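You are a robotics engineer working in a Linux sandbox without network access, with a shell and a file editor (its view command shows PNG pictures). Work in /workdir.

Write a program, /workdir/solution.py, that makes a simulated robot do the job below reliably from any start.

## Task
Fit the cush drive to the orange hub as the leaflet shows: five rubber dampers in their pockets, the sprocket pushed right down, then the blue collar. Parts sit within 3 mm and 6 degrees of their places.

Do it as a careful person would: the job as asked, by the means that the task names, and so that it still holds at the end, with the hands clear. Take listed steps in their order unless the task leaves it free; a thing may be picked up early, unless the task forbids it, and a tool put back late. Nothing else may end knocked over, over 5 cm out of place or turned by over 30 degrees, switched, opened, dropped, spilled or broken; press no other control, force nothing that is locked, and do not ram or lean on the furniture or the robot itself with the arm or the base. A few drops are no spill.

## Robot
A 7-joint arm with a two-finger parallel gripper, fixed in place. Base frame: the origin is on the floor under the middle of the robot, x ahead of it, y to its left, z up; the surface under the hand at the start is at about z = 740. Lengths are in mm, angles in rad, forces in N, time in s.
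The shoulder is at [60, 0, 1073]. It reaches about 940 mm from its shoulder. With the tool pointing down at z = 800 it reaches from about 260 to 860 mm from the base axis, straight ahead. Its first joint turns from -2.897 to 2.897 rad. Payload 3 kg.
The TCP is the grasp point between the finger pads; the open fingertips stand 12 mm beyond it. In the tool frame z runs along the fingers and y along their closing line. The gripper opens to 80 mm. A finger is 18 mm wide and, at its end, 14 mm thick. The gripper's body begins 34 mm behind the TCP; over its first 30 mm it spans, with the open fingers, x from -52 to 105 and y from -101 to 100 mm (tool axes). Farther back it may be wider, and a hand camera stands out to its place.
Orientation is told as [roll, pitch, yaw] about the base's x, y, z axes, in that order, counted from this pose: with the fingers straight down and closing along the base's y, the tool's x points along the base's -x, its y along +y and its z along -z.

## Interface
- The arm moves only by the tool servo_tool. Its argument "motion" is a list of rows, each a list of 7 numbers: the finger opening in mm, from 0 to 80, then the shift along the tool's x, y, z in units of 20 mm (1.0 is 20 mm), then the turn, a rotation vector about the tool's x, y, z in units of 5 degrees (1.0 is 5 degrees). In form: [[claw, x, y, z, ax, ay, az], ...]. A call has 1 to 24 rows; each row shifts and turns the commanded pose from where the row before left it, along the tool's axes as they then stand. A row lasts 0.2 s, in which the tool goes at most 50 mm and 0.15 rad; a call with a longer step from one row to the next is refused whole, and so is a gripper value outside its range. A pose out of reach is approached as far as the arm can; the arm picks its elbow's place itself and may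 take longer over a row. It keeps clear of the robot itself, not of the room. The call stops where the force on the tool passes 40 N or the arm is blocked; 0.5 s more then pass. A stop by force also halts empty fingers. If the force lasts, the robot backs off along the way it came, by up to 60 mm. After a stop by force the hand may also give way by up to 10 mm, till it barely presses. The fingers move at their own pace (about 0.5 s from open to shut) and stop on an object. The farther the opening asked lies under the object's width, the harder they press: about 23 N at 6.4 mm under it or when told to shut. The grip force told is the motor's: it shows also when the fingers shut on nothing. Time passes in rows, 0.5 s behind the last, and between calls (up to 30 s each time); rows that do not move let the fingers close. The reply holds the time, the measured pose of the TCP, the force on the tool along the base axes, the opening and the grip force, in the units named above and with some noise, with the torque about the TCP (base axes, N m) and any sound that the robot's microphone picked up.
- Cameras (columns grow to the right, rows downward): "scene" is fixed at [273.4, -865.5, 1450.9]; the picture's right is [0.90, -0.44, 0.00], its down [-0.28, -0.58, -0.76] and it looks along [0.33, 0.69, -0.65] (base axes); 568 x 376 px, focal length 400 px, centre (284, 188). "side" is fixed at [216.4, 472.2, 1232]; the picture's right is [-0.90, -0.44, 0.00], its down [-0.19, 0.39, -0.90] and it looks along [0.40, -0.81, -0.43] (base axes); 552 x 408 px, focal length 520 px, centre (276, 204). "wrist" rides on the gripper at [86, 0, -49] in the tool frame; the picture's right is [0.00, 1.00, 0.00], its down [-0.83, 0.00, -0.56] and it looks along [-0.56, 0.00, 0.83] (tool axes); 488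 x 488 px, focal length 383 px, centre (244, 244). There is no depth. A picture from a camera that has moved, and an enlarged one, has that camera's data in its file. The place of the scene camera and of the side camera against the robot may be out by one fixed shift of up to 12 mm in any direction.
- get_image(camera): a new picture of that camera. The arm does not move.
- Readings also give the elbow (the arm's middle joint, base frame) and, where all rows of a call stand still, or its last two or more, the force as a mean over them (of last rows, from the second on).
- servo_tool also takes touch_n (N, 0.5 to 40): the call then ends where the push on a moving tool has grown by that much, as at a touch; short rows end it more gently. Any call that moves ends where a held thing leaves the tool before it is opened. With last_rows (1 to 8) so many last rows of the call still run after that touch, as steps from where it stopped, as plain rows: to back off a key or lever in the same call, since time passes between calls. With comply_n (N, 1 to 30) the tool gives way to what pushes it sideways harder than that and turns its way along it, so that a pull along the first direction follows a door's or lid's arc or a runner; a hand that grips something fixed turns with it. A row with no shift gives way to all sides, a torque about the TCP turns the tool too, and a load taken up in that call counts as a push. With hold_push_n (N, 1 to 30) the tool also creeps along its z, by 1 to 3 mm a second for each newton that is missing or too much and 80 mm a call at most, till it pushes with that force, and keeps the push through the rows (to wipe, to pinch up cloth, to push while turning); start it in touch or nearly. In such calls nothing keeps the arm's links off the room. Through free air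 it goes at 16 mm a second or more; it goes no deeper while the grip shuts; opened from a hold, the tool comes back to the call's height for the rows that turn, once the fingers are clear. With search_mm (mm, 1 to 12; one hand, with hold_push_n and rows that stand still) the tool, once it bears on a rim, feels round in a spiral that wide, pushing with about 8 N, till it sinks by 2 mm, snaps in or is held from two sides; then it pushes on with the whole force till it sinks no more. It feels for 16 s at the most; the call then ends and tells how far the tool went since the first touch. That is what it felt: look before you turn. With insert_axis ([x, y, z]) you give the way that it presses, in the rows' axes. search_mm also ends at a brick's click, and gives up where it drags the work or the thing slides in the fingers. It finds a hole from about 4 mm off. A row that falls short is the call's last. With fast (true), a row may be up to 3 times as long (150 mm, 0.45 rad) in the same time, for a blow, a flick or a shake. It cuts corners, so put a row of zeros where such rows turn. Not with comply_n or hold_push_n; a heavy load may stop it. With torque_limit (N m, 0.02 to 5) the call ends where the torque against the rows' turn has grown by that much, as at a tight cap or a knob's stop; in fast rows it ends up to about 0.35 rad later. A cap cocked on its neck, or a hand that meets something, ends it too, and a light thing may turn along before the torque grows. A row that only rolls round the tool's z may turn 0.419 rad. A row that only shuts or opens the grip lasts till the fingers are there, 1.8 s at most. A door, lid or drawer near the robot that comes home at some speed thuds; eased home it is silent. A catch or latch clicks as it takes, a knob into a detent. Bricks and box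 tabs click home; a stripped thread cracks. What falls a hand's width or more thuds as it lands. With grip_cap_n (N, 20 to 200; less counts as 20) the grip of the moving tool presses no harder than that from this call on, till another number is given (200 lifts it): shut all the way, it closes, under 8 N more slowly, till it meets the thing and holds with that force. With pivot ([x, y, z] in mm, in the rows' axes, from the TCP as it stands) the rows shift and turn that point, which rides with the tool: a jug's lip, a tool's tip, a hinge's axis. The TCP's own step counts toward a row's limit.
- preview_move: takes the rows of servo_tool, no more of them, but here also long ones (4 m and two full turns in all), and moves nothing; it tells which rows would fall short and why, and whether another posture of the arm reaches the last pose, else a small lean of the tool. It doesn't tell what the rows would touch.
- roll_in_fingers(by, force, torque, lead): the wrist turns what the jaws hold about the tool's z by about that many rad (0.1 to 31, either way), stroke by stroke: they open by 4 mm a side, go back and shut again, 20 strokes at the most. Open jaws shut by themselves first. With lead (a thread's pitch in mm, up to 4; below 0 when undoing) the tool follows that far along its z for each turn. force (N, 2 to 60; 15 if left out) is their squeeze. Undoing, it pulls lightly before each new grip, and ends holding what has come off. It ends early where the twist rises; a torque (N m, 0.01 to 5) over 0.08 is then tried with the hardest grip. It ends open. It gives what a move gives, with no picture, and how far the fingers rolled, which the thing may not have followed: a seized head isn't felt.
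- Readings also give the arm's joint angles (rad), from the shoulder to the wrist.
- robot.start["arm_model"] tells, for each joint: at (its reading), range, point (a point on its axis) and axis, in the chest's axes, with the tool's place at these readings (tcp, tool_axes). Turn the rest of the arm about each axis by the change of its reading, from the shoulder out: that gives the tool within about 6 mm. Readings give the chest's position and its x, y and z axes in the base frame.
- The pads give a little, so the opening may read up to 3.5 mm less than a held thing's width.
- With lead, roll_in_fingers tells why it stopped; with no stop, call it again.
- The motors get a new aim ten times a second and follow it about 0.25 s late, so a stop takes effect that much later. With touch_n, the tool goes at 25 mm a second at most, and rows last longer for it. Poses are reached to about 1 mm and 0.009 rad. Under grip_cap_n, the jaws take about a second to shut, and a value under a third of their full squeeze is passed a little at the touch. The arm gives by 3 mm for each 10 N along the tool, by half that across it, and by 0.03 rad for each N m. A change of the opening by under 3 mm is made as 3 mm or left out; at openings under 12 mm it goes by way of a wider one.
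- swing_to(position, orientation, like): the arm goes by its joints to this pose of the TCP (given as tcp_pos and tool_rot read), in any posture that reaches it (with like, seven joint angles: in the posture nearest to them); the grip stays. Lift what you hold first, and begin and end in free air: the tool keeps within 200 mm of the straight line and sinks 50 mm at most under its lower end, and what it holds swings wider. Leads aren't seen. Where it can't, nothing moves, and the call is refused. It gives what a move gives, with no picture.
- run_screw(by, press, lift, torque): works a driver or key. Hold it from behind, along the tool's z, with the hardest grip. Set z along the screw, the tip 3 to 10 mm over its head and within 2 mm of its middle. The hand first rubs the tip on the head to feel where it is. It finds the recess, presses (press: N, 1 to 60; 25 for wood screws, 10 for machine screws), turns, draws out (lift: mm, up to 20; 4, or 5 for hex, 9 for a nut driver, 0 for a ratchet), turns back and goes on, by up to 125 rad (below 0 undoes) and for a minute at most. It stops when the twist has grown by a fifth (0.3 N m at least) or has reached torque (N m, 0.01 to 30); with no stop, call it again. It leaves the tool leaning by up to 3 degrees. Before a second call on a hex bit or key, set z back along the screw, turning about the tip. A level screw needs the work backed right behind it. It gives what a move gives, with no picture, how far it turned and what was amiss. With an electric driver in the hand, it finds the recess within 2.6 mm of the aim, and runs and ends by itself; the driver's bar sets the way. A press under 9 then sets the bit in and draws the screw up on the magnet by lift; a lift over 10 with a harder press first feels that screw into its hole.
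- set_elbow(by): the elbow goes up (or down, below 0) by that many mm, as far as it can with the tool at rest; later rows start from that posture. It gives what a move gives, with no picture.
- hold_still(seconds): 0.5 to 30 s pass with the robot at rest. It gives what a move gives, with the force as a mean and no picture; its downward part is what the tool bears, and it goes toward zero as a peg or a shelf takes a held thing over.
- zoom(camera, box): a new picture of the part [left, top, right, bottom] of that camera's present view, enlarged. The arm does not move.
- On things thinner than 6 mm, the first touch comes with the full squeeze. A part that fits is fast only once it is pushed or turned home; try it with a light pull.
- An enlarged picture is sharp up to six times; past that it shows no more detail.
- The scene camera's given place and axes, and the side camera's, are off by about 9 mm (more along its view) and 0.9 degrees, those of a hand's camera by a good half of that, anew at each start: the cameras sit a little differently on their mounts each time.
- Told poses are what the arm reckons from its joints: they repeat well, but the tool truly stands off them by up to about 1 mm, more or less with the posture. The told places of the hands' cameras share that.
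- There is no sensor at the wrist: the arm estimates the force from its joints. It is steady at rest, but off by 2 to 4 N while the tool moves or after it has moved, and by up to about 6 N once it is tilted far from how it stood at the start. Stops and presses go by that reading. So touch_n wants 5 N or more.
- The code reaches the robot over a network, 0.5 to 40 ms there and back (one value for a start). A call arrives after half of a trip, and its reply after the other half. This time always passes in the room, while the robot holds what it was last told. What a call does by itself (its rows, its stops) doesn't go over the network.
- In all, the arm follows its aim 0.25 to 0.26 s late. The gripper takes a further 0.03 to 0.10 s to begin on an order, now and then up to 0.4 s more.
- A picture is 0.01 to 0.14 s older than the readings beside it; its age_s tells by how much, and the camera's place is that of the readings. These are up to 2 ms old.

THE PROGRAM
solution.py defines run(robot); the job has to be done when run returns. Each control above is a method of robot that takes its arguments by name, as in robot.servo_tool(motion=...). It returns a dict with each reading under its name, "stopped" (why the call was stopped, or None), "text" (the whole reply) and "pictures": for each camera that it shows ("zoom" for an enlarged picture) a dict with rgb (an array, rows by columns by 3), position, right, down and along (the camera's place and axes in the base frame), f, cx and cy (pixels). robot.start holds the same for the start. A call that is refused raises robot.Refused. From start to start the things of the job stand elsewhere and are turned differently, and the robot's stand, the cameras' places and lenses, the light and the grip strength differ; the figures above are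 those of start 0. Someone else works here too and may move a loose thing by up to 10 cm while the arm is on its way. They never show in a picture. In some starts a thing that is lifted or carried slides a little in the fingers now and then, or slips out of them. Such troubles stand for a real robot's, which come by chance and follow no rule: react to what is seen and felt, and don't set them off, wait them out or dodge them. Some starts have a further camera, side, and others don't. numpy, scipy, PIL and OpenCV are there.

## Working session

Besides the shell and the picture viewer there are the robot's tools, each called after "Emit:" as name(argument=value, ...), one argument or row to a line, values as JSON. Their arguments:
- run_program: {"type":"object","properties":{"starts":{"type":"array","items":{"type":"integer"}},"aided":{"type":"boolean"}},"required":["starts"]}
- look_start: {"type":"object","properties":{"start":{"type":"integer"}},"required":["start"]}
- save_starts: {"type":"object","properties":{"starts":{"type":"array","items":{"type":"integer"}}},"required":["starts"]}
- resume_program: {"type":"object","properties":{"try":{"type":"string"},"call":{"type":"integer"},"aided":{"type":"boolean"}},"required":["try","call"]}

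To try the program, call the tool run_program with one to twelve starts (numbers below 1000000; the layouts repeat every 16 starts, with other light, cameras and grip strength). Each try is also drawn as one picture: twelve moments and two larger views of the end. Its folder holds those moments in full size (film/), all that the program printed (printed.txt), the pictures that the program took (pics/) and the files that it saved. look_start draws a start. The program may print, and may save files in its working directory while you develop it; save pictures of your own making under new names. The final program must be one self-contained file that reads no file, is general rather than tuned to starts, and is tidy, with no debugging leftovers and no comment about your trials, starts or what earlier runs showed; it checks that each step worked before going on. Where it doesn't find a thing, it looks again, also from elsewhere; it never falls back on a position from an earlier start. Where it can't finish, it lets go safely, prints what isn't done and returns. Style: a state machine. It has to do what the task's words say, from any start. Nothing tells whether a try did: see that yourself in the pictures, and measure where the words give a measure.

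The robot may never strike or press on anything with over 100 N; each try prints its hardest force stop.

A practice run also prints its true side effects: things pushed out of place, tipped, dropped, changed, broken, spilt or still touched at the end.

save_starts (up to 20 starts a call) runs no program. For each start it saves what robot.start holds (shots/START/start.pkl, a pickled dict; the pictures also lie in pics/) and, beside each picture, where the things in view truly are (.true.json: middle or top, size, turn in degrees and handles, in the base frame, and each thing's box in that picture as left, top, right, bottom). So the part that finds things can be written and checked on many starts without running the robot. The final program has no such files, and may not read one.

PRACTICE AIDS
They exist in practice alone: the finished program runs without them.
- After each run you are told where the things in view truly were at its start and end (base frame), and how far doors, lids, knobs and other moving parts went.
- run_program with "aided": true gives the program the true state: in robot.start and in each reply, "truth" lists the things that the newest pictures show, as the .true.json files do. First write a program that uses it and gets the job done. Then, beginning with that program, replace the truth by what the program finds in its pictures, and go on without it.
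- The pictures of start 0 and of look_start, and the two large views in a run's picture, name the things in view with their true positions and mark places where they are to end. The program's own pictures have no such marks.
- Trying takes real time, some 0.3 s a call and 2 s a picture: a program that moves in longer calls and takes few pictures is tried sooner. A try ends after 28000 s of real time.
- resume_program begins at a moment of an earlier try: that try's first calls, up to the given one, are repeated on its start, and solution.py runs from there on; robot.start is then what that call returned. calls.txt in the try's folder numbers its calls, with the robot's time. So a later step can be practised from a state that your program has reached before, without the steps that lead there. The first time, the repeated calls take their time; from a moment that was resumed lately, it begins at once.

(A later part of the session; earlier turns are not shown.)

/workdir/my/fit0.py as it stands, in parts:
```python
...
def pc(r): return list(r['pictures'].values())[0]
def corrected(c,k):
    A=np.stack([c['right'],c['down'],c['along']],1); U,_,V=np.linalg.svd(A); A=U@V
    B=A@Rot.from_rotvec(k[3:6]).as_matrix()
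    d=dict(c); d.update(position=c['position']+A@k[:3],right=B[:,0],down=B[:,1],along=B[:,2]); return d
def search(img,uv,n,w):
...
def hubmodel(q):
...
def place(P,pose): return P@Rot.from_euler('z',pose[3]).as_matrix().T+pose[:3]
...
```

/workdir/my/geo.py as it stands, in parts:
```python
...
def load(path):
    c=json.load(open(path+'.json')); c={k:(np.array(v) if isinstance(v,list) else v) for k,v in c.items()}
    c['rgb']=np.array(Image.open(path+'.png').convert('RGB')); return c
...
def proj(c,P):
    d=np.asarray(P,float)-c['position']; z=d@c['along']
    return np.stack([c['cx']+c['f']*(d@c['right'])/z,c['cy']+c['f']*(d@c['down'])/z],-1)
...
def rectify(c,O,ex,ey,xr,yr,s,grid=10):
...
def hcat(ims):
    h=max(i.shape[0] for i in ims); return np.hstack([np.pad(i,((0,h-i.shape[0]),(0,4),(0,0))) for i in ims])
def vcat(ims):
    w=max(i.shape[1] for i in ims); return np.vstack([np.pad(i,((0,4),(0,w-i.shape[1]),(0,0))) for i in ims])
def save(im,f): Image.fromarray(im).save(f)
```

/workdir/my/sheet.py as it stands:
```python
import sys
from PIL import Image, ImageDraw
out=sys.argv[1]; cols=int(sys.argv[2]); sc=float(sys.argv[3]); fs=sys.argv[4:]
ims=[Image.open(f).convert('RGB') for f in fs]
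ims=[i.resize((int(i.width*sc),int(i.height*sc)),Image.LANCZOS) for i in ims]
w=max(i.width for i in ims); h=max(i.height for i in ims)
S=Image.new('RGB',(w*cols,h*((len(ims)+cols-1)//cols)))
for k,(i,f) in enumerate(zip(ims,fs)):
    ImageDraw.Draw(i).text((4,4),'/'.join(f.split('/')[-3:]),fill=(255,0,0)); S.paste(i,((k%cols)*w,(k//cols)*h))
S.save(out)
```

Emit:
run_program(
  starts=[0],
  aided=true,
)

```text
start 0: the program ran to its end; ended at 63 s after 56 calls; force stops 0; side effects: none; picture: runs/007_start0/film.png
truly, at the start (base frame, mm): rubber damper middle [515.0, -94.0, 754.0], turned -168.0 degrees; rubber damper middle [616.0, -54.0, 754.0], turned 144.0 degrees; rubber damper middle [562.0, 58.0, 754.0], turned 48.0 degrees; rubber damper middle [664.0, 41.0, 754.0], turned 25.0 degrees; rubber damper middle [733.0, -80.0, 754.0], turned 129.0 degrees; sprocket flange middle [567.0, -418.0, 768.0], turned -165.0 degrees; axle collar middle [577.0, -563.0, 749.0], turned -63.0 degrees
truly, at the end (base frame, mm): rubber damper middle [515.0, -94.0, 754.0], turned -168.0 degrees; rubber damper middle [616.0, -54.0, 754.0], turned 144.0 degrees; rubber damper middle [543.0, -250.0, 826.0], turned -180.0 degrees; rubber damper middle [576.0, -206.0, 818.0], turned 108.0 degrees; rubber damper middle [733.0, -80.0, 754.0], turned 129.0 degrees; sprocket flange middle [567.0, -418.0, 768.0], turned -165.0 degrees; axle collar middle [577.0, -563.0, 749.0], turned -63.0 degrees; leaflet middle [938.0, -316.0, 873.0], turned -92.0 degrees
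[671.9, 44.7, 939.8] [0.002, -0.169, -2.703] F [1.2, 0.8, -0.7] o 67.1 22.4 None [] []
    [([543.0, -250.0, 826.0], 180.0, 9), ([662.0, 40.0, 924.0], 25.0, 0)]
 [574.2, -197.9, 943.5][0.0, -0.175, -1.257] 50.9 [575.2, -197.2, 942.7] [0.0, -0.175, -1.255] F [0.3, 0.6, -0.4] o 67.1 22.8 None [] []
over [574.2, -197.9, 859.5][0.0, -0.175, -1.257] 52.2 [574.1, -198.7, 859.4] [0.0, -0.174, -1.253] F [-0.1, 0.0, -0.7] o 67.1 22.9 None [] []
    [([543.0, -250.0, 826.0], 180.0, 9), ([577.0, -208.0, 842.0], 106.0, 8), ([938.0, -316.0, 873.0], -92.0, 0)]
fine [574.2, -197.9, 859.5][0.0, -0.175, -1.257] 52.9 [574.1, -198.3, 859.1] [0.0, -0.175, -1.262] F [-0.1, 0.2, -0.4] o 67.1 22.6 None [] []
in [574.2, -197.9, 846.0][0.0, -0.175, -1.257] 54.6 [574.4, -197.2, 850.1] [-0.005, -0.175, -1.258] F [-0.2, 1.6, 1.6] o 67.1 22.9 stopped in row 5: the force on the tool changed by as much as was asked; the commanded pose now lies on the row's line, as far along as the tool got [] []
    [([543.0, -250.0, 826.0], 180.0, 8), ([577.0, -207.0, 832.0], 106.0, 8), ([938.0, -316.0, 873.0], -92.0, 0)]
grip 55.6 [574.3, -197.6, 850.5] [0.0, -0.169, -1.258] F [-0.6, 1.9, 1.0] o 79.9 0.0 None [] []
    [([543.0, -250.0, 826.0], 180.0, 8), ([576.0, -206.0, 818.0], 107.0, 0), ([938.0, -316.0, 873.0], -92.0, 0)]
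 [574.2, -197.9, 868.5][0.0, -0.175, -1.257] 56.5 [573.9, -197.3, 868.4] [0.0, -0.182, -1.258] F [1.7, 1.2, -0.2] o 79.9 0.1 None [] []
grip 57.5 [573.6, -197.6, 868.1] [-0.002, -0.182, -1.258] F [1.8, 0.9, -0.2] o 14.0 0.1 None [] []
 [575.8, -202.9, 864.5][0.0, -0.175, -1.257] 58.3 [576.5, -202.5, 863.7] [-0.002, -0.169, -1.259] F [1.7, 1.2, 1.0] o 14.0 0.1 None [] []
touch [575.8, -202.9, 834.5][0.0, -0.175, -1.257] 60.5 [575.6, -203.3, 845.9] [0.002, -0.173, -1.253] F [-0.3, 0.0, 1.7] o 14.0 0.0 stopped in row 9: the force on the tool changed by as much as was asked; the commanded pose now lies on the row's line, as far along as the tool got [] []
press [575.8, -202.9, 834.5][0.0, -0.175, -1.257] 61.9 [575.4, -203.0, 845.7] [0.002, -0.171, -1.253] F [-0.8, 0.0, 2.0] o 14.0 0.0 stopped in row 4: the force on the tool changed by as much as was asked; the commanded pose now lies on the row's line, as far along as the tool got [] []
 [575.8, -202.9, 956.5][0.0, -0.175, -1.257] 63.2 [576.3, -202.7, 955.6] [0.0, -0.18, -1.258] F [-0.4, 0.9, -0.4] o 14.0 0.0 None [] []
    [([543.0, -250.0, 826.0], -180.0, 8), ([576.0, -206.0, 818.0], 108.0, 0), ([938.0, -316.0, 873.0], -92.0, 0)]
```

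```bash
cd /workdir; head -32 runs/007_start0/printed.txt | cut -c1-210; P=runs/007_start0/pics; python3 my/sheet.py my/a.png 5 0.7 $(ls $P/*.png | tail -n +4)
```

```text
 [569.5, 65.0, 960.0][0.0, 0.0, 0.0] 1.6 [569.4, 65.3, 959.8] [0.0, 0.002, 0.0] F [-0.7, -0.4, 0.4] o 79.9 0.1 None [] []
 [569.5, 65.0, 960.0][0.0, -0.175, -2.302] 7.8 [569.1, 65.1, 959.7] [-0.004, -0.178, -2.302] F [1.4, -0.3, 0.2] o 79.9 0.0 None [] []
 [569.5, 65.0, 839.5][0.0, -0.175, -2.302] 8.9 [570.4, 64.7, 839.7] [0.003, -0.176, -2.3] F [0.3, 0.4, 0.3] o 79.9 0.1 None [] []
    []
down [569.5, 65.0, 769.5][0.0, -0.175, -2.302] 10.3 [569.4, 65.8, 769.5] [0.002, -0.168, -2.3] F [0.4, 0.4, -1.1] o 79.9 0.1 None [] []
grip 11.7 [569.3, 66.0, 769.8] [0.002, -0.168, -2.3] F [0.5, -0.2, -1.1] o 67.1 22.4 None [] []
    []
up [569.5, 65.0, 939.5][0.0, -0.175, -2.302] 13.4 [571.0, 65.2, 939.3] [-0.003, -0.173, -2.299] F [0.8, -0.8, -0.6] o 67.1 22.8 None [] []
    [([564.0, 57.0, 924.0], 48.0, 0)]
 [536.0, -250.5, 943.5][0.0, -0.175, 0.0] 17.3 [534.8, -250.5, 944.4] [-0.004, -0.174, -0.005] F [1.1, 1.0, -1.0] o 67.1 22.7 None [] []
over [536.0, -250.5, 859.5][0.0, -0.175, 0.0] 18.6 [535.6, -250.6, 858.7] [0.002, -0.175, 0.0] F [0.3, 1.0, 0.3] o 67.1 22.7 None [] []
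    [([546.0, -251.0, 843.0], -180.0, 0), ([938.0, -316.0, 873.0], -92.0, 0)]
fine [536.0, -250.5, 859.5][0.0, -0.175, 0.0] 19.4 [535.6, -250.5, 859.7] [0.005, -0.173, 0.0] F [0.7, 0.9, -0.4] o 67.1 22.6 None [] []
in [536.0, -250.5, 846.0][0.0, -0.175, 0.0] 20.9 [535.8, -250.7, 853.0] [-0.005, -0.181, 0.002] F [0.2, 1.0, -1.5] o 67.1 22.8 stopped in row 5: the force on the tool changed by as much as was asked; the comman
    [([546.0, -251.0, 837.0], -180.0, 2), ([938.0, -316.0, 873.0], -92.0, 0)]
grip 21.8 [535.9, -250.9, 853.0] [-0.002, -0.173, 0.0] F [-0.2, 1.1, -0.7] o 79.9 0.1 None [] []
    [([542.0, -250.0, 829.0], -180.0, 16), ([938.0, -316.0, 873.0], -92.0, 0)]
 [536.0, -250.5, 868.5][0.0, -0.175, 0.0] 22.6 [536.3, -250.0, 868.4] [-0.002, -0.175, 0.0] F [1.3, 1.0, -0.7] o 79.9 0.1 None [] []
grip 23.7 [536.3, -250.2, 868.4] [-0.002, -0.175, 0.0] F [1.3, 1.0, -0.8] o 14.0 0.1 None [] []
 [541.3, -250.5, 864.5][0.0, -0.175, 0.0] 24.4 [541.0, -250.3, 864.5] [-0.003, -0.173, 0.0] F [1.3, 0.2, -0.4] o 14.0 0.0 None [] []
touch [541.3, -250.5, 834.5][0.0, -0.175, 0.0] 26.0 [541.6, -249.3, 853.6] [-0.002, -0.175, 0.0] F [2.0, 1.2, 0.3] o 14.0 0.0 stopped in row 6: the force on the tool changed by as much as was asked; the command
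press [541.3, -250.5, 834.5][0.0, -0.175, 0.0] 27.4 [541.1, -250.6, 852.8] [0.004, -0.178, 0.0] F [0.0, 2.8, 4.2] o 14.2 0.4 stopped in row 4: the force on the tool changed by as much as was asked; the commande
 [541.3, -250.5, 956.5][0.0, -0.175, 0.0] 28.7 [541.7, -249.5, 956.6] [-0.002, -0.171, 0.0] F [1.7, 1.3, 1.3] o 14.0 0.0 None [] []
    [([543.0, -250.0, 826.0], 180.0, 9), ([938.0, -316.0, 873.0], -92.0, 0)]
 [673.6, 44.9, 960.0][0.0, 0.0, 0.0] 31.0 [672.9, 45.4, 959.5] [0.0, -0.007, 0.0] F [0.5, -0.6, 0.5] o 79.9 0.0 None [] []
 [673.6, 44.9, 960.0][0.0, -0.175, 3.578] 37.3 [672.9, 44.3, 960.1] [-0.004, -0.178, -2.7] F [-0.4, 1.0, -0.5] o 79.9 0.0 None [] []
 [673.6, 44.9, 839.5][0.0, -0.175, 3.578] 38.4 [674.3, 45.5, 839.1] [0.002, -0.179, -2.705] F [-1.5, -1.0, 0.2] o 79.9 0.0 None [] []
    [([543.0, -250.0, 826.0], 180.0, 9), ([938.0, -316.0, 873.0], -92.0, 0)]
down [673.6, 44.9, 769.5][0.0, -0.175, 3.578] 39.8 [674.2, 44.9, 769.8] [-0.002, -0.173, -2.712] F [-1.2, -0.6, 1.1] o 79.9 0.1 None [] []
grip 41.1 [674.2, 44.6, 770.0] [0.0, -0.173, -2.712] F [-1.1, -1.0, 0.9] o 67.1 22.3 None [] []
    [([543.0, -250.0, 826.0], 180.0, 9), ([938.0, -316.0, 873.0], -92.0, 0)]
up [673.6, 44.9, 939.5][0.0, -0.175, 3.578] 42.9 [671.9, 44.7, 939.8] [0.002, -0.169, -2.703] F [1.2, 0.8, -0.7] o 67.1 22.4 None [] []
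```

View /workdir/my/a.png

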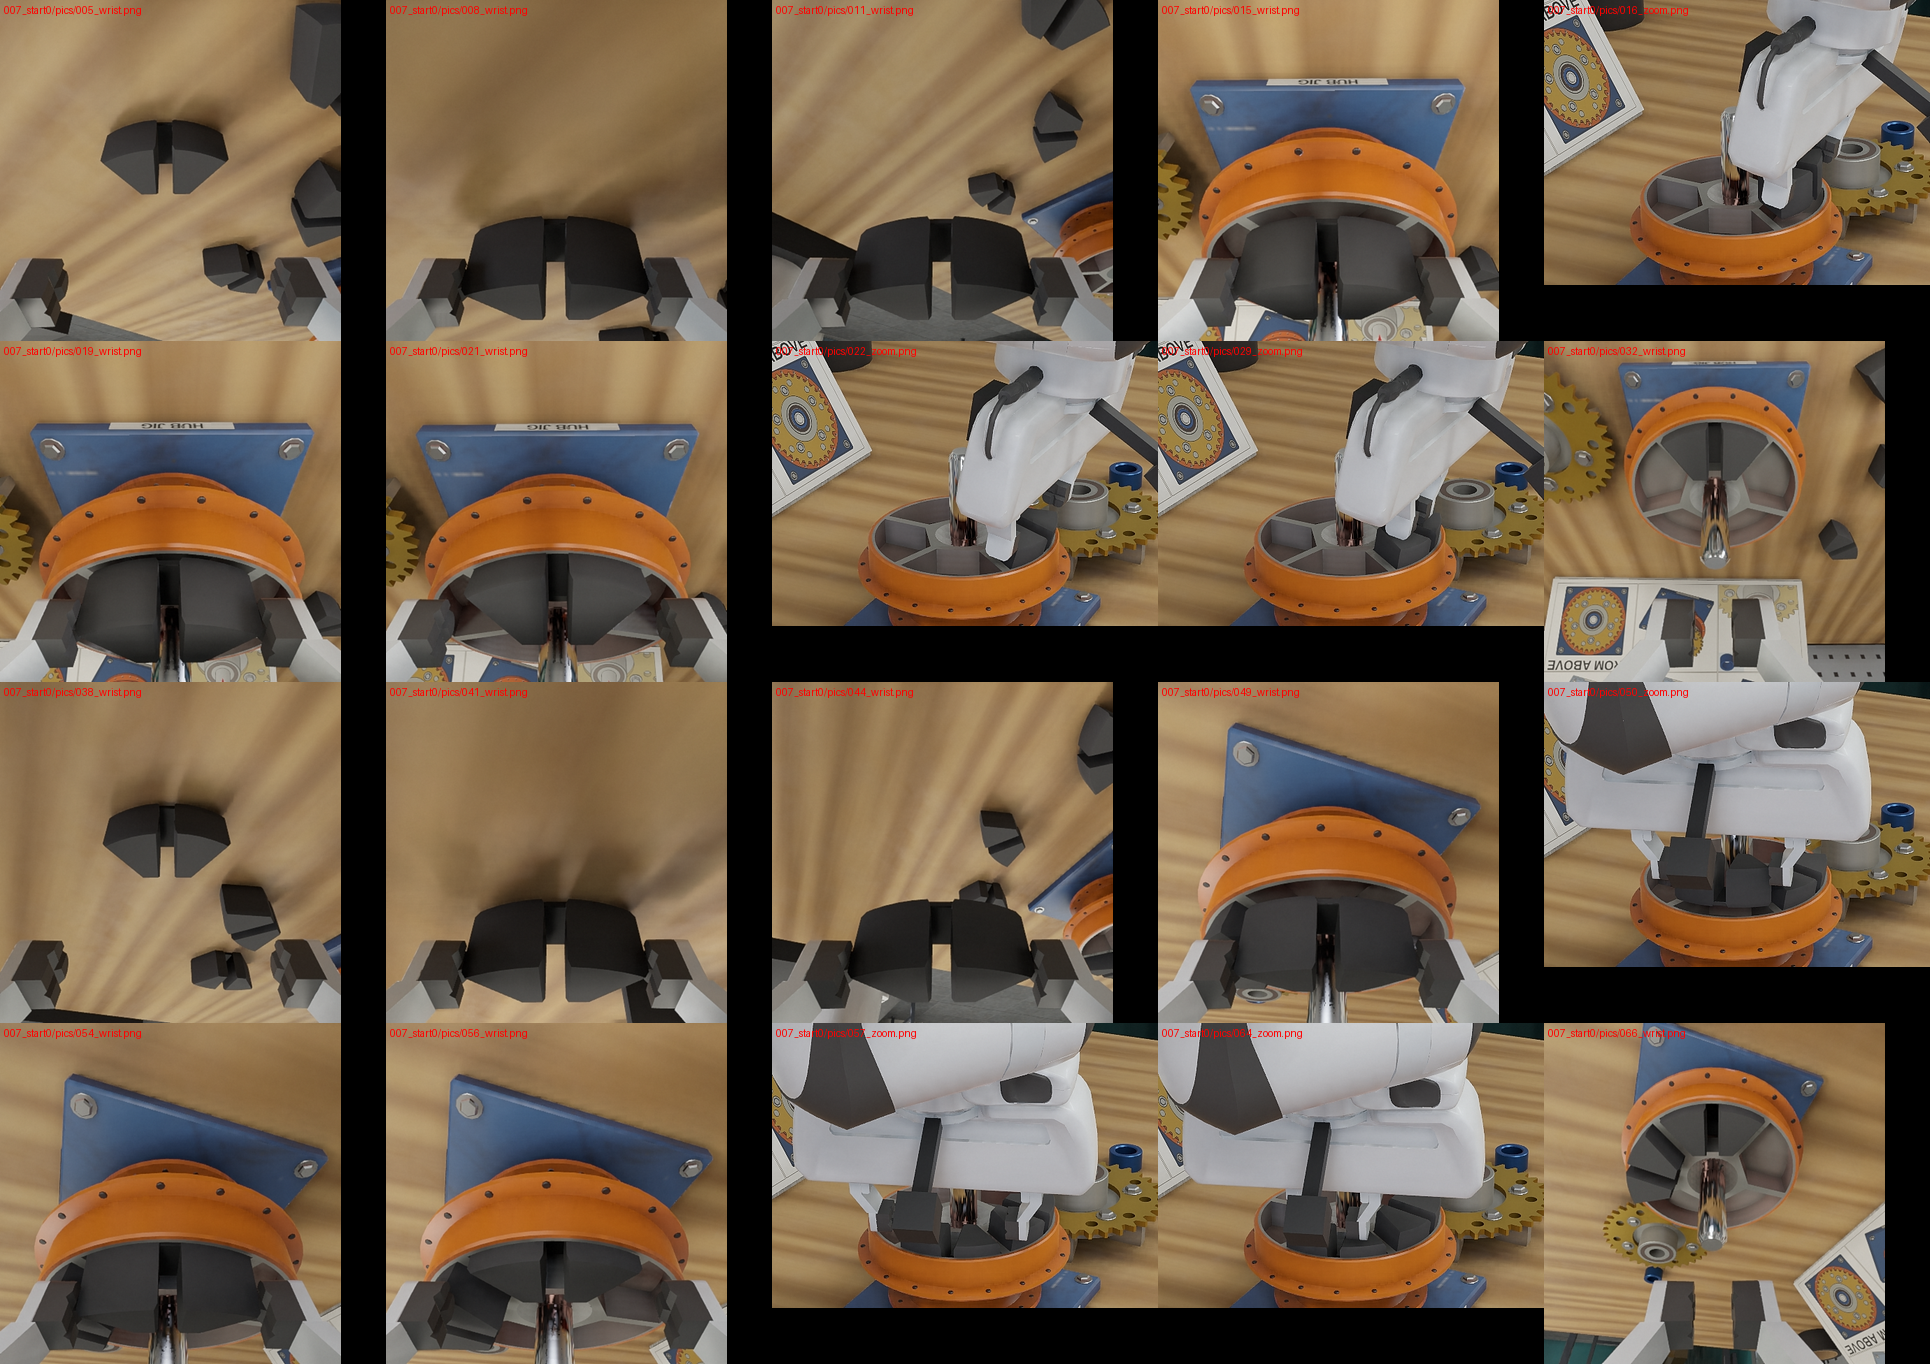

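```bash
cd /workdir; cat > solution.py <<'EOF'
import numpy as np, pickle
from scipy.spatial.transform import Rotation as Rot
R0=np.diag([-1.,1,-1])
def rot(rpy): return Rot.from_euler('xyz',rpy).as_matrix()@R0
def run(robot):
    def show(tag,r): print(tag,r['t'],r['tcp_pos'],r['tool_rot'],r['contact_force'],r['stopped'])
    r=robot.swing_to(position=[540,-100,900],orientation=[0,0,0]); show('sw',r)
    for i in range(5):
        show('a',robot.servo_tool(motion=[[80,1,1,1,0,0,1]]*3))
        show('b',robot.servo_tool(motion=[[80,0,0,0,0,0,-1],[80,-1,-1,-1,0,0,0]]*3))
    for i in range(2): show('still',robot.hold_still(seconds=0.5))
    for i in range(2): show('zero',robot.servo_tool(motion=[[80,0,0,0,0,0,0]]))
    for i in range(6): show('x+0.3',robot.servo_tool(motion=[[80,-0.015,0,0,0,0,0]]))
    for i in range(6): show('y+0.3',robot.servo_tool(motion=[[80,0,0.015,0,0,0,0]]))
    for i in range(8): show('z-2',robot.servo_tool(motion=[[80,0,0,0.1,0,0,0]]))
    for i in range(3): show('z-6',robot.servo_tool(motion=[[80,0,0,0.1,0,0,0]]*3,touch_n=8))
    print(robot.preview_move(motion=[[80,-25,0,0,0,0,0]]))
    print(robot.preview_move(motion=[[80,-2,0,0,0,0,0]]))
    print(robot.preview_move(motion=[[80,0,0,0,0,0,30]]))
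    print(robot.get_image(camera='wrist').keys())
    print(robot.servo_tool(motion=[[80,0,0,0,0,0,0]]).keys())
EOF
cd my; python3 -c "
from geo import *
L=pickle.load(open('../runs/007_start0/log.pkl','rb'))
for r in L:
    c=r['pictures']['wrist'];R=rot(r['tool_rot']);A=np.stack([c['right'],c['down'],c['along']],1)
    print(r['tag'],np.round(R.T@(c['position']-r['tcp_pos']),2),np.round(Rot.from_matrix(R.T@A).as_euler('zxy'),4),c['age_s'])
"
```

```text
hover [ 86.55   1.18 -49.31] [ 1.5735e+00  5.0000e-04 -5.9720e-01] 0.027
held [ 86.16   1.31 -49.4 ] [ 1.5718e+00  1.1000e-03 -5.9720e-01] 0.048
lifted [ 86.01   1.15 -49.24] [ 1.5712e+00  4.0000e-04 -5.9800e-01] 0.029
over [ 85.16  -0.1  -49.08] [ 1.5718e+00  1.4000e-03 -5.9680e-01] 0.031
in [ 85.34  -0.16 -48.66] [ 1.5711  0.0032 -0.5975] 0.036
released [ 85.25  -0.2  -48.91] [ 1.5708  0.0017 -0.5975] 0.043
done [ 85.17  -0.3  -49.21] [ 1.5716e+00  9.0000e-04 -5.9740e-01] 0.05
hover [ 86.37   1.05 -49.47] [ 1.5723e+00 -4.0000e-04 -5.9710e-01] 0.04
held [ 86.5    0.48 -49.43] [ 1.572e+00  9.000e-04 -5.964e-01] 0.05
lifted [ 86.78   0.83 -49.5 ] [ 1.5724e+00  1.0000e-03 -5.9700e-01] 0.041
over [ 85.47   0.8  -49.14] [ 1.5717e+00  1.5000e-03 -5.9890e-01] 0.039
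in [ 85.72   1.01 -48.88] [ 1.5706e+00  1.5000e-03 -5.9820e-01] 0.038
released [ 85.27   0.94 -48.94] [ 1.5721  0.0021 -0.5978] 0.054
done [ 85.36   1.1  -49.07] [ 1.5724  0.0019 -0.5984] 0.045
```

Emit:
run_program(
  starts=[0],
)

```text
start 0: the program ran to its end; ended at 37 s after 43 calls; force stops 0; side effects: none; picture: runs/008_start0/film.png
truly, at the start (base frame, mm): rubber damper middle [515.0, -94.0, 754.0], turned -168.0 degrees; rubber damper middle [616.0, -54.0, 754.0], turned 144.0 degrees; rubber damper middle [562.0, 58.0, 754.0], turned 48.0 degrees; rubber damper middle [664.0, 41.0, 754.0], turned 25.0 degrees; rubber damper middle [733.0, -80.0, 754.0], turned 129.0 degrees; sprocket flange middle [567.0, -418.0, 768.0], turned -165.0 degrees; axle collar middle [577.0, -563.0, 749.0], turned -63.0 degrees
truly, at the end (base frame, mm): rubber damper middle [515.0, -94.0, 754.0], turned -168.0 degrees; rubber damper middle [616.0, -54.0, 754.0], turned 144.0 degrees; rubber damper middle [562.0, 58.0, 754.0], turned 48.0 degrees; rubber damper middle [664.0, 41.0, 754.0], turned 25.0 degrees; rubber damper middle [733.0, -80.0, 754.0], turned 129.0 degrees; sprocket flange middle [567.0, -418.0, 768.0], turned -165.0 degrees; axle collar middle [577.0, -563.0, 749.0], turned -63.0 degrees; leaflet middle [938.0, -316.0, 873.0], turned -92.0 degrees
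2, 900.2] [0.002, -0.003, -0.005] [-0.5, 0.4, 0.0] None
x+0.3 21.5 [540.2, -100.2, 900.2] [0.002, -0.003, -0.005] [-0.6, 0.3, -0.1] None
x+0.3 22.2 [541.2, -100.5, 900.0] [0.002, -0.003, -0.005] [0.0, 0.7, 0.2] None
x+0.3 22.9 [541.6, -99.6, 900.1] [0.002, -0.003, -0.005] [0.4, 0.9, 0.3] None
x+0.3 23.6 [541.6, -99.7, 900.1] [0.002, -0.003, -0.005] [0.4, 0.8, 0.3] None
y+0.3 24.3 [541.6, -99.7, 900.1] [0.002, -0.003, -0.005] [0.4, 0.9, 0.3] None
y+0.3 25.0 [541.6, -99.7, 900.1] [0.002, -0.003, -0.005] [0.4, 0.8, 0.3] None
y+0.3 25.7 [542.2, -98.6, 900.1] [0.002, -0.003, -0.005] [0.3, 1.1, -0.6] None
y+0.3 26.4 [542.1, -98.7, 900.1] [0.002, -0.003, -0.005] [0.3, 1.0, -0.5] None
y+0.3 27.1 [542.1, -98.7, 900.1] [0.002, -0.003, -0.005] [0.3, 1.0, -0.5] None
y+0.3 27.8 [542.1, -98.7, 900.1] [0.002, -0.003, -0.005] [0.3, 1.0, -0.5] None
z-2 28.5 [541.1, -98.3, 897.8] [0.002, -0.003, -0.005] [0.9, 1.3, -0.1] None
z-2 29.2 [542.1, -98.9, 896.0] [0.002, -0.003, -0.005] [0.4, 1.2, -0.1] None
z-2 29.9 [542.0, -98.8, 893.9] [0.002, -0.003, -0.005] [0.6, 1.0, 0.2] None
z-2 30.7 [541.9, -98.8, 891.9] [0.002, -0.003, -0.005] [1.1, 1.0, 0.5] None
z-2 31.4 [542.1, -98.8, 889.7] [0.002, -0.003, -0.005] [0.2, 0.9, 0.0] None
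z-2 32.1 [540.8, -98.3, 888.4] [0.002, -0.003, -0.005] [0.3, 1.0, -0.6] None
z-2 32.8 [541.8, -98.5, 886.0] [0.002, -0.003, -0.005] [0.5, 0.7, -1.2] None
z-2 33.5 [541.8, -98.5, 883.9] [0.002, -0.003, -0.005] [1.0, 0.5, -1.2] None
z-6 34.6 [541.7, -98.5, 877.8] [0.002, -0.003, -0.005] [0.3, 1.3, -1.7] None
z-6 35.7 [541.8, -98.3, 872.2] [0.002, -0.003, -0.005] [0.2, 0.0, -0.4] None
z-6 36.8 [541.8, -98.3, 866.3] [0.002, -0.003, -0.005] [0.4, 0.2, -0.7] None
{'stopped': None, 'text': 'would fall short: row 1 (row 1: the arm is stretched; short by 180.0 mm and 0.0 rad; no clear posture reaches the last pose from here)', 'would fall short': 'row 1 (row 1: the arm is stretched; short by 180.0 mm and 0.0 rad; no clear posture reaches the last pose from here)', 'pictures': {}}
{'stopped': None, 'text': 'every row is in reach', 'every row is in reach': '', 'pictures': {}}
{'stopped': None, 'text': 'every row is in reach', 'every row is in reach': '', 'pictures': {}}
dict_keys(['stopped', 'text', 'taken', 'pictures'])
dict_keys(['stopped', 'text', 't', 'tcp_pos', 'tool_rot', 'contact_force', 'mean force', 'wrist_torque', 'opening', 'gripper_force', 'joint angles', 'elbow', "joints allow a turn about the tool's z of", 'chest position', 'chest axes', 'pictures'])
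```

```bash
cd /workdir; head -18 runs/008_start0/printed.txt; cd my; python3 -c "
from geo import *
for f in ('005','006','007'):
  L=pickle.load(open('../runs/%s_start0/log.pkl'%f,'rb'))
  for r in L:
    if 'tcp_pos' not in r or r.get('tag','z').endswith('z') or r['tag'].startswith('hand'): continue
    c=list(r['pictures'].values())[0];R=rot(r['tool_rot']);A=np.stack([c['right'],c['down'],c['along']],1)
    d=c['position']-r['tcp_pos']-R@[86,0,-49]
    print(r['tag'],r['tool_rot'],np.round(d,2),np.round(R.T@d,2))
print(r['text'])
"
```

```text
sw 1.7 [540.1, -99.8, 899.9] [-0.002, 0.004, 0.0] [0.2, 0.5, 0.2] None
a 3.1 [484.9, -35.1, 840.2] [0.002, -0.002, -0.262] [-0.5, 0.2, -0.1] None
b 4.8 [540.0, -99.8, 899.9] [0.002, 0.001, -0.002] [2.7, 1.4, -0.8] None
a 5.9 [485.9, -34.9, 839.4] [-0.002, -0.001, -0.264] [0.8, 0.0, -0.2] None
b 7.6 [539.8, -100.3, 899.8] [0.004, 0.0, 0.002] [0.7, -0.3, 0.5] None
a 8.7 [485.0, -35.7, 840.4] [0.002, -0.004, -0.265] [0.1, -0.3, 0.5] None
b 10.4 [539.4, -100.2, 899.8] [-0.003, 0.002, 0.0] [0.9, -0.7, -0.4] None
a 11.5 [485.3, -35.0, 839.6] [0.0, -0.002, -0.264] [-0.9, -1.0, 0.2] None
b 13.2 [539.8, -100.7, 900.2] [0.002, -0.001, 0.002] [0.6, 0.1, 0.4] None
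a 14.3 [485.6, -34.9, 839.9] [0.0, -0.004, -0.262] [0.1, 0.0, 1.6] None
b 16.0 [539.5, -100.0, 900.2] [0.003, -0.003, -0.004] [-0.3, 0.5, -0.2] None
still 17.0 [539.6, -100.0, 900.2] [0.002, -0.003, -0.005] [-0.3, 0.5, -0.2] None
still 18.0 [539.6, -99.9, 900.2] [0.002, -0.003, -0.005] [-0.3, 0.4, -0.2] None
zero 18.7 [539.6, -99.9, 900.2] [0.002, -0.003, -0.005] [-0.3, 0.5, -0.2] None
zero 19.4 [539.6, -99.9, 900.2] [0.002, -0.003, -0.005] [-0.3, 0.5, -0.2] None
x+0.3 20.1 [540.3, -100.4, 900.0] [0.002, -0.003, -0.005] [-0.7, 0.4, -0.1] None
x+0.3 20.8 [540.2, -100.2, 900.2] [0.002, -0.003, -0.005] [-0.5, 0.4, 0.0] None
x+0.3 21.5 [540.2, -100.2, 900.2] [0.002, -0.003, -0.005] [-0.6, 0.3, -0.1] None
hub0 [0.002, 0.604, 0.001] [ 1.05 -0.46  0.43] [-0.63 -0.46 -0.95]
hub1 [-0.003, 0.296, -1.197] [ 1.08 -0.43  0.65] [-0.57  0.85 -0.85]
hub2 [0.0, 0.297, 1.201] [ 0.74 -0.19  0.28] [-0.   -0.76 -0.29]
hub3 [-0.002, 0.002, -0.002] [0.8  0.13 0.03] [-0.8   0.13 -0.03]
hub4 [0.0, 0.0, -2.4] [ 1.18 -0.09  0.2 ] [ 0.81  0.87 -0.2 ]
spr0 [0.002, 0.597, 0.0] [ 1.08 -0.2   0.43] [-0.65 -0.2  -0.96]
spr1 [-0.002, -0.499, 1.199] [ 1.04 -0.33  0.33] [-0.22 -1.09 -0.26]
spr2 [0.0, -0.503, 0.304] [1.13 0.03 0.23] [-1.06 -0.31  0.33]
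dam0 [0.44, 0.021, 0.164] [ 0.8  -0.12  0.17] [-0.77 -0.15 -0.28]
dam1 [0.393, 0.023, 0.183] [ 0.9  -0.09  0.27] [-0.86 -0.12 -0.36]
dam2 [0.349, 0.007, 0.337] [ 0.92 -0.26  0.35] [-0.78 -0.39 -0.52]
dam3 [0.309, 0.044, 0.258] [ 0.79 -0.39  0.38] [-0.64 -0.43 -0.57]
leaf [-0.004, -0.396, -0.002] [ 0.94 -0.49  0.17] [-0.94 -0.49  0.21]
dam0 [0.002, 0.602, 0.0] [ 0.73 -0.3   0.41] [-0.37 -0.3  -0.76]
dam1 [0.0, 0.003, 0.836] [ 0.96 -0.2   0.34] [-0.49 -0.85 -0.34]
dam1b [0.005, -0.3, 0.84] [ 1.02 -0.27  0.6 ] [-0.63 -0.94 -0.44]
dam3 [-0.002, 0.002, -0.728] [ 1.06 -0.23  0.43] [-0.94  0.53 -0.43]
dam2 [0.0, -0.002, -2.297] [ 1.23 -0.28  0.37] [ 0.61  1.1  -0.37]
hover [0.003, -0.176, -2.3] [ 1.28 -0.34  0.22] [ 0.55  1.18 -0.31]
held [0.002, -0.168, -2.3] [ 1.12 -0.7   0.37] [ 0.16  1.31 -0.4 ]
lifted [-0.003, -0.173, -2.299] [ 0.9  -0.73  0.24] [ 0.01  1.15 -0.24]
over [0.002, -0.175, 0.0] [ 0.82 -0.1   0.22] [-0.84 -0.1  -0.08]
in [-0.005, -0.181, 0.002] [ 0.72 -0.16 -0.22] [-0.66 -0.16  0.34]
released [-0.002, -0.173, 0.0] [ 0.75 -0.2   0.04] [-0.75 -0.2   0.09]
done [-0.002, -0.171, 0.0] [ 0.78 -0.3   0.35] [-0.83 -0.3  -0.21]
hover [0.002, -0.179, -2.705] [ 0.85 -0.76  0.39] [ 0.37  1.05 -0.47]
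held [0.0, -0.173, -2.712] [ 0.71 -0.2   0.34] [ 0.5   0.48 -0.43]
lifted [0.002, -0.169, -2.703] [ 1.13 -0.39  0.36] [ 0.78  0.83 -0.5 ]
over [0.0, -0.174, -1.253] [ 0.92 -0.22  0.23] [-0.53  0.8  -0.14]
in [-0.005, -0.175, -1.258] [ 1.05  0.03 -0.08] [-0.28  1.01  0.12]
released [0.0, -0.169, -1.258] [ 1.12 -0.4   0.06] [-0.73  0.94  0.06]
done [0.0, -0.18, -1.258] [ 1.24 -0.25  0.19] [-0.64  1.1  -0.07]
taken
```

```bash
cd /workdir/my; cat > fit1.py <<'EOF'
from fit0 import *
M=np.array([[0,-0.8265,-0.563],[1,0,0],[0,-0.563,0.8265]]); M=Rot.from_matrix(M).as_matrix()
L=pickle.load(open('../runs/005_start0/log.pkl','rb')); L7=pickle.load(open('../runs/007_start0/log.pkl','rb'))
RR=[r for r in L if r.get('tag','').startswith('hub') and r['tag'].endswith('z')]+[r for r in L7 if r['tag']=='done'][:1]+[r for r in L if r.get('tag','')=='hub3']
for mode in ('told','tcp+camaxes','tcp+toolrot'):
    C=[]
    for r in RR:
        c=dict(pc(r)); A=np.stack([c['right'],c['down'],c['along']],1)
        if mode=='tcp+camaxes': R=A@M.T; c['position']=r['tcp_pos']+R@[86,0,-49]
        if mode=='tcp+toolrot':
            R=rot(r['tool_rot']); c['position']=r['tcp_pos']+R@[86,0,-49]; A=R@M; c.update(right=A[:,0],down=A[:,1],along=A[:,2])
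        C.append(c)
    I=[gaussian_filter(c['rgb'].astype(float),(0.7,0.7,0)) for c in C]
    x=np.load('k0.npy'); q=x[4:8].copy()
    if mode!='told': x[:3]-=[1,-.3,.3]
    for w in (4,3,2,2):
        obs=[]
        for c,img in zip(C,I):
            cc=corrected(c,x[8:]);P,T=hubmodel(q);a=proj(cc,place(P,x[:4]));b=proj(cc,place(P+T*.1,x[:4]))
            t=b-a;t/=np.linalg.norm(t,axis=1)[:,None];n=np.stack([t[:,1],-t[:,0]],1)
            off,g=search(img,a,n,w); obs.append((a+off[:,None]*n,n,g>6))
        def res(x):
            W=place(P,x[:4])
            return np.concatenate([(((proj(corrected(c,x[8:]),W)-o)*n).sum(1))[m] for c,(o,n,m) in zip(C,obs)]+[x[8:11]/20,x[11:]/0.05,x[4:8]-q])
        s=least_squares(res,x,loss='cauchy',f_scale=0.7,x_scale=[1,1,1,.01,1,1,1,1,1,1,1,.005,.005,.005]);x=s.x
    print(mode,np.round(x,4).tolist(),np.median(abs(s.fun)))
    for c,(o,n,m) in zip(C,obs):
        f=lambda p:(((proj(corrected(c,x[8:]),place(P,p))-o)*n).sum(1))[m]
        s=least_squares(f,x[:4],loss='cauchy',f_scale=0.5,x_scale=[1,1,1,.01]); print('   ',np.round(s.x-x[:4],3),round(np.median(abs(s.fun)),2))
EOF
python3 fit1.py; cd ..; python3 -c "
import pickle,numpy as np,sys
sys.path.insert(0,'my')
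from geo import *
for i in range(16):
    r=pickle.load(open(f'shots/{i}/start.pkl','rb'));c=r['pictures']['wrist'];R=rot(r['tool_rot']);A=np.stack([c['right'],c['down'],c['along']],1)
    print(i,np.round(c['position']-r['tcp_pos']-R@[86,0,-49],1),np.round(Rot.from_matrix(R.T@A).as_euler('zxy'),4))
"
```

```text
told [591.4436, -250.1063, 824.4079, 0.017, 65.2545, 67.4223, 26.54, 3.0937, -1.5328, 0.6005, -4.0841, 0.0096, 0.0074, -0.0117] 0.20206216227918014
    [-0.043 -0.039  0.059 -0.002] 0.1
    [ 0.132  0.034  0.462 -0.001] 0.11
    [-0.04  -0.038 -0.016 -0.   ] 0.1
    [ 0.055  0.031 -0.001  0.002] 0.1
    [-0.233 -0.003 -0.414  0.   ] 0.1
    [-0.13   0.152 -0.123  0.005] 0.25
    [ 0.258 -0.002 -0.244  0.002] 0.12
tcp+camaxes [590.5709, -249.7904, 824.9973, 0.0165, 65.2545, 67.4223, 26.54, 3.0937, -1.7277, 1.131, -5.0237, 0.0106, 0.0082, -0.011] 0.3468022661726716
    [ 0.054  0.267 -0.065 -0.002] 0.11
    [ 0.111  0.163  0.242 -0.001] 0.12
    [ 0.005 -0.1    0.06  -0.   ] 0.12
    [-0.104 -0.284  0.232  0.002] 0.1
    [-0.295 -0.127 -0.203  0.   ] 0.12
    [-0.347  0.219 -0.219  0.005] 0.25
    [ 0.074 -0.264  0.021  0.002] 0.1
tcp+toolrot [590.6071, -249.7582, 825.0292, 0.0169, 65.2545, 67.4223, 26.54, 3.0937, -1.728, 0.9929, -4.9751, 0.0101, 0.0079, -0.0107] 0.3161698233416468
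    [ 0.002  0.294 -0.145 -0.002] 0.11
    [ 0.162  0.097  0.227 -0.   ] 0.13
    [ 0.09  -0.104  0.021  0.   ] 0.12
    [-0.167 -0.144  0.207  0.001] 0.09
    [-0.408 -0.17  -0.235  0.   ] 0.12
    [-0.329  0.197 -0.234  0.005] 0.22
    [ 0.147 -0.156 -0.175  0.   ] 0.12
0 [ 1.1 -0.5  0.3] [ 1.571e+00  7.000e-04 -5.960e-01]
1 [ 0.1 -0.9  0.4] [ 1.5704e+00 -1.1000e-03 -5.9800e-01]
2 [1.6 0.2 0.5] [ 1.5717e+00 -1.5000e-03 -5.9680e-01]
3 [0.9 0.9 0.3] [ 1.5698e+00 -8.0000e-04 -5.9530e-01]
4 [ 1.  -1.1  0.4] [ 1.5726e+00 -4.0000e-04 -5.9760e-01]
5 [ 1.5 -0.1  0.6] [ 1.5686e+00  3.0000e-04 -5.9720e-01]
6 [1.4 0.  0.4] [ 1.5723e+00 -8.0000e-04 -5.9730e-01]
7 [0.2 1.3 0.5] [ 1.5705e+00 -2.0000e-04 -5.9810e-01]
8 [-0.2 -1.3  0.3] [ 1.5705e+00 -1.2000e-03 -5.9570e-01]
9 [1.4 0.2 0.3] [ 1.5702e+00  9.0000e-04 -5.9710e-01]
10 [0.5 0.5 0.5] [ 1.5698 -0.     -0.5976]
11 [ 0.7 -0.9  0.2] [ 1.5726e+00  1.0000e-04 -5.9980e-01]
12 [1.1 0.  0.3] [ 1.5706  0.0016 -0.5984]
13 [0.7 0.9 0.3] [ 1.5737e+00 -2.0000e-04 -5.9580e-01]
14 [0.4 0.6 0.3] [ 1.5707  0.0027 -0.5971]
15 [1.5 0.6 0.5] [ 1.5711e+00  1.3000e-03 -5.9680e-01]
```

```bash
cd /workdir/my; python3 -c "
from geo import *
L=pickle.load(open('../runs/007_start0/log.pkl','rb'))
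for r in L[:4]+L[7:11]: print(r['tag'],r['tool_rot'],r['joint angles'],r['elbow'],r['joints allow a turn about the tool\'s z of'])
import json
ims=[]
for i in range(16):
    r=pickle.load(open(f'../shots/{i}/start.pkl','rb'));c=r['pictures']['scene']
    th=json.load(open(f'../shots/{i}/pics/000_scene.true.json'))['things']
    m=np.mean([t['centre'] for t in th],0); a=np.arctan2(m[1],m[0]); e=np.array([np.cos(a),np.sin(a),0])
    im=rectify(c,[*(e*650)[:2],740],[e[1],-e[0],0],-e,(-600,600),(-450,400),0.4,0); ims.append(im)
save(vcat([hcat(ims[k:k+4]) for k in range(0,16,4)]),'a.png')
"; cd ..; python3 -c "
from PIL import Image
Image.open('my/sheet_wrist.png').resize((1300,1300),Image.LANCZOS).save('my/b.png')"
```

```text
hover [0.003, -0.176, -2.3] [1.438, 1.187, -1.347, 2.154, 1.166, 1.204, 1.742] [179.0, 287.0, 1174.0] [0.349, -6.109]
held [0.002, -0.168, -2.3] [1.374, 1.253, -1.203, 2.121, 1.286, 1.115, 1.719] [196.0, 288.2, 1143.0] [0.349, -6.283]
lifted [-0.003, -0.173, -2.299] [1.511, 1.096, -1.552, 2.14, 0.997, 1.34, 1.772] [159.0, 275.9, 1215.8] [0.349, -6.109]
over [0.002, -0.175, 0.0] [0.562, 0.565, -1.011, 2.288, 1.052, 0.621, -1.237] [271.8, 50.9, 1316.2] [3.316, -3.84]
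hover [0.002, -0.179, -2.705] [0.496, 0.653, -0.45, 1.808, 0.26, 0.922, -3.651] [298.0, 88.1, 1279.0] [6.109, -0.698]
held [0.0, -0.173, -2.712] [0.347, 0.757, -0.281, 1.787, 0.199, 0.794, -3.599] [326.1, 71.9, 1247.9] [6.109, -0.698]
lifted [0.002, -0.169, -2.703] [0.253, 0.429, -0.185, 1.806, 0.017, 1.07, -3.51] [262.1, 37.1, 1327.1] [6.109, -0.175]
over [0.0, -0.174, -1.253] [0.548, 0.503, -0.846, 2.274, 0.494, 0.475, 0.6] [262.9, 50.9, 1324.0] [1.745, -4.887]
```

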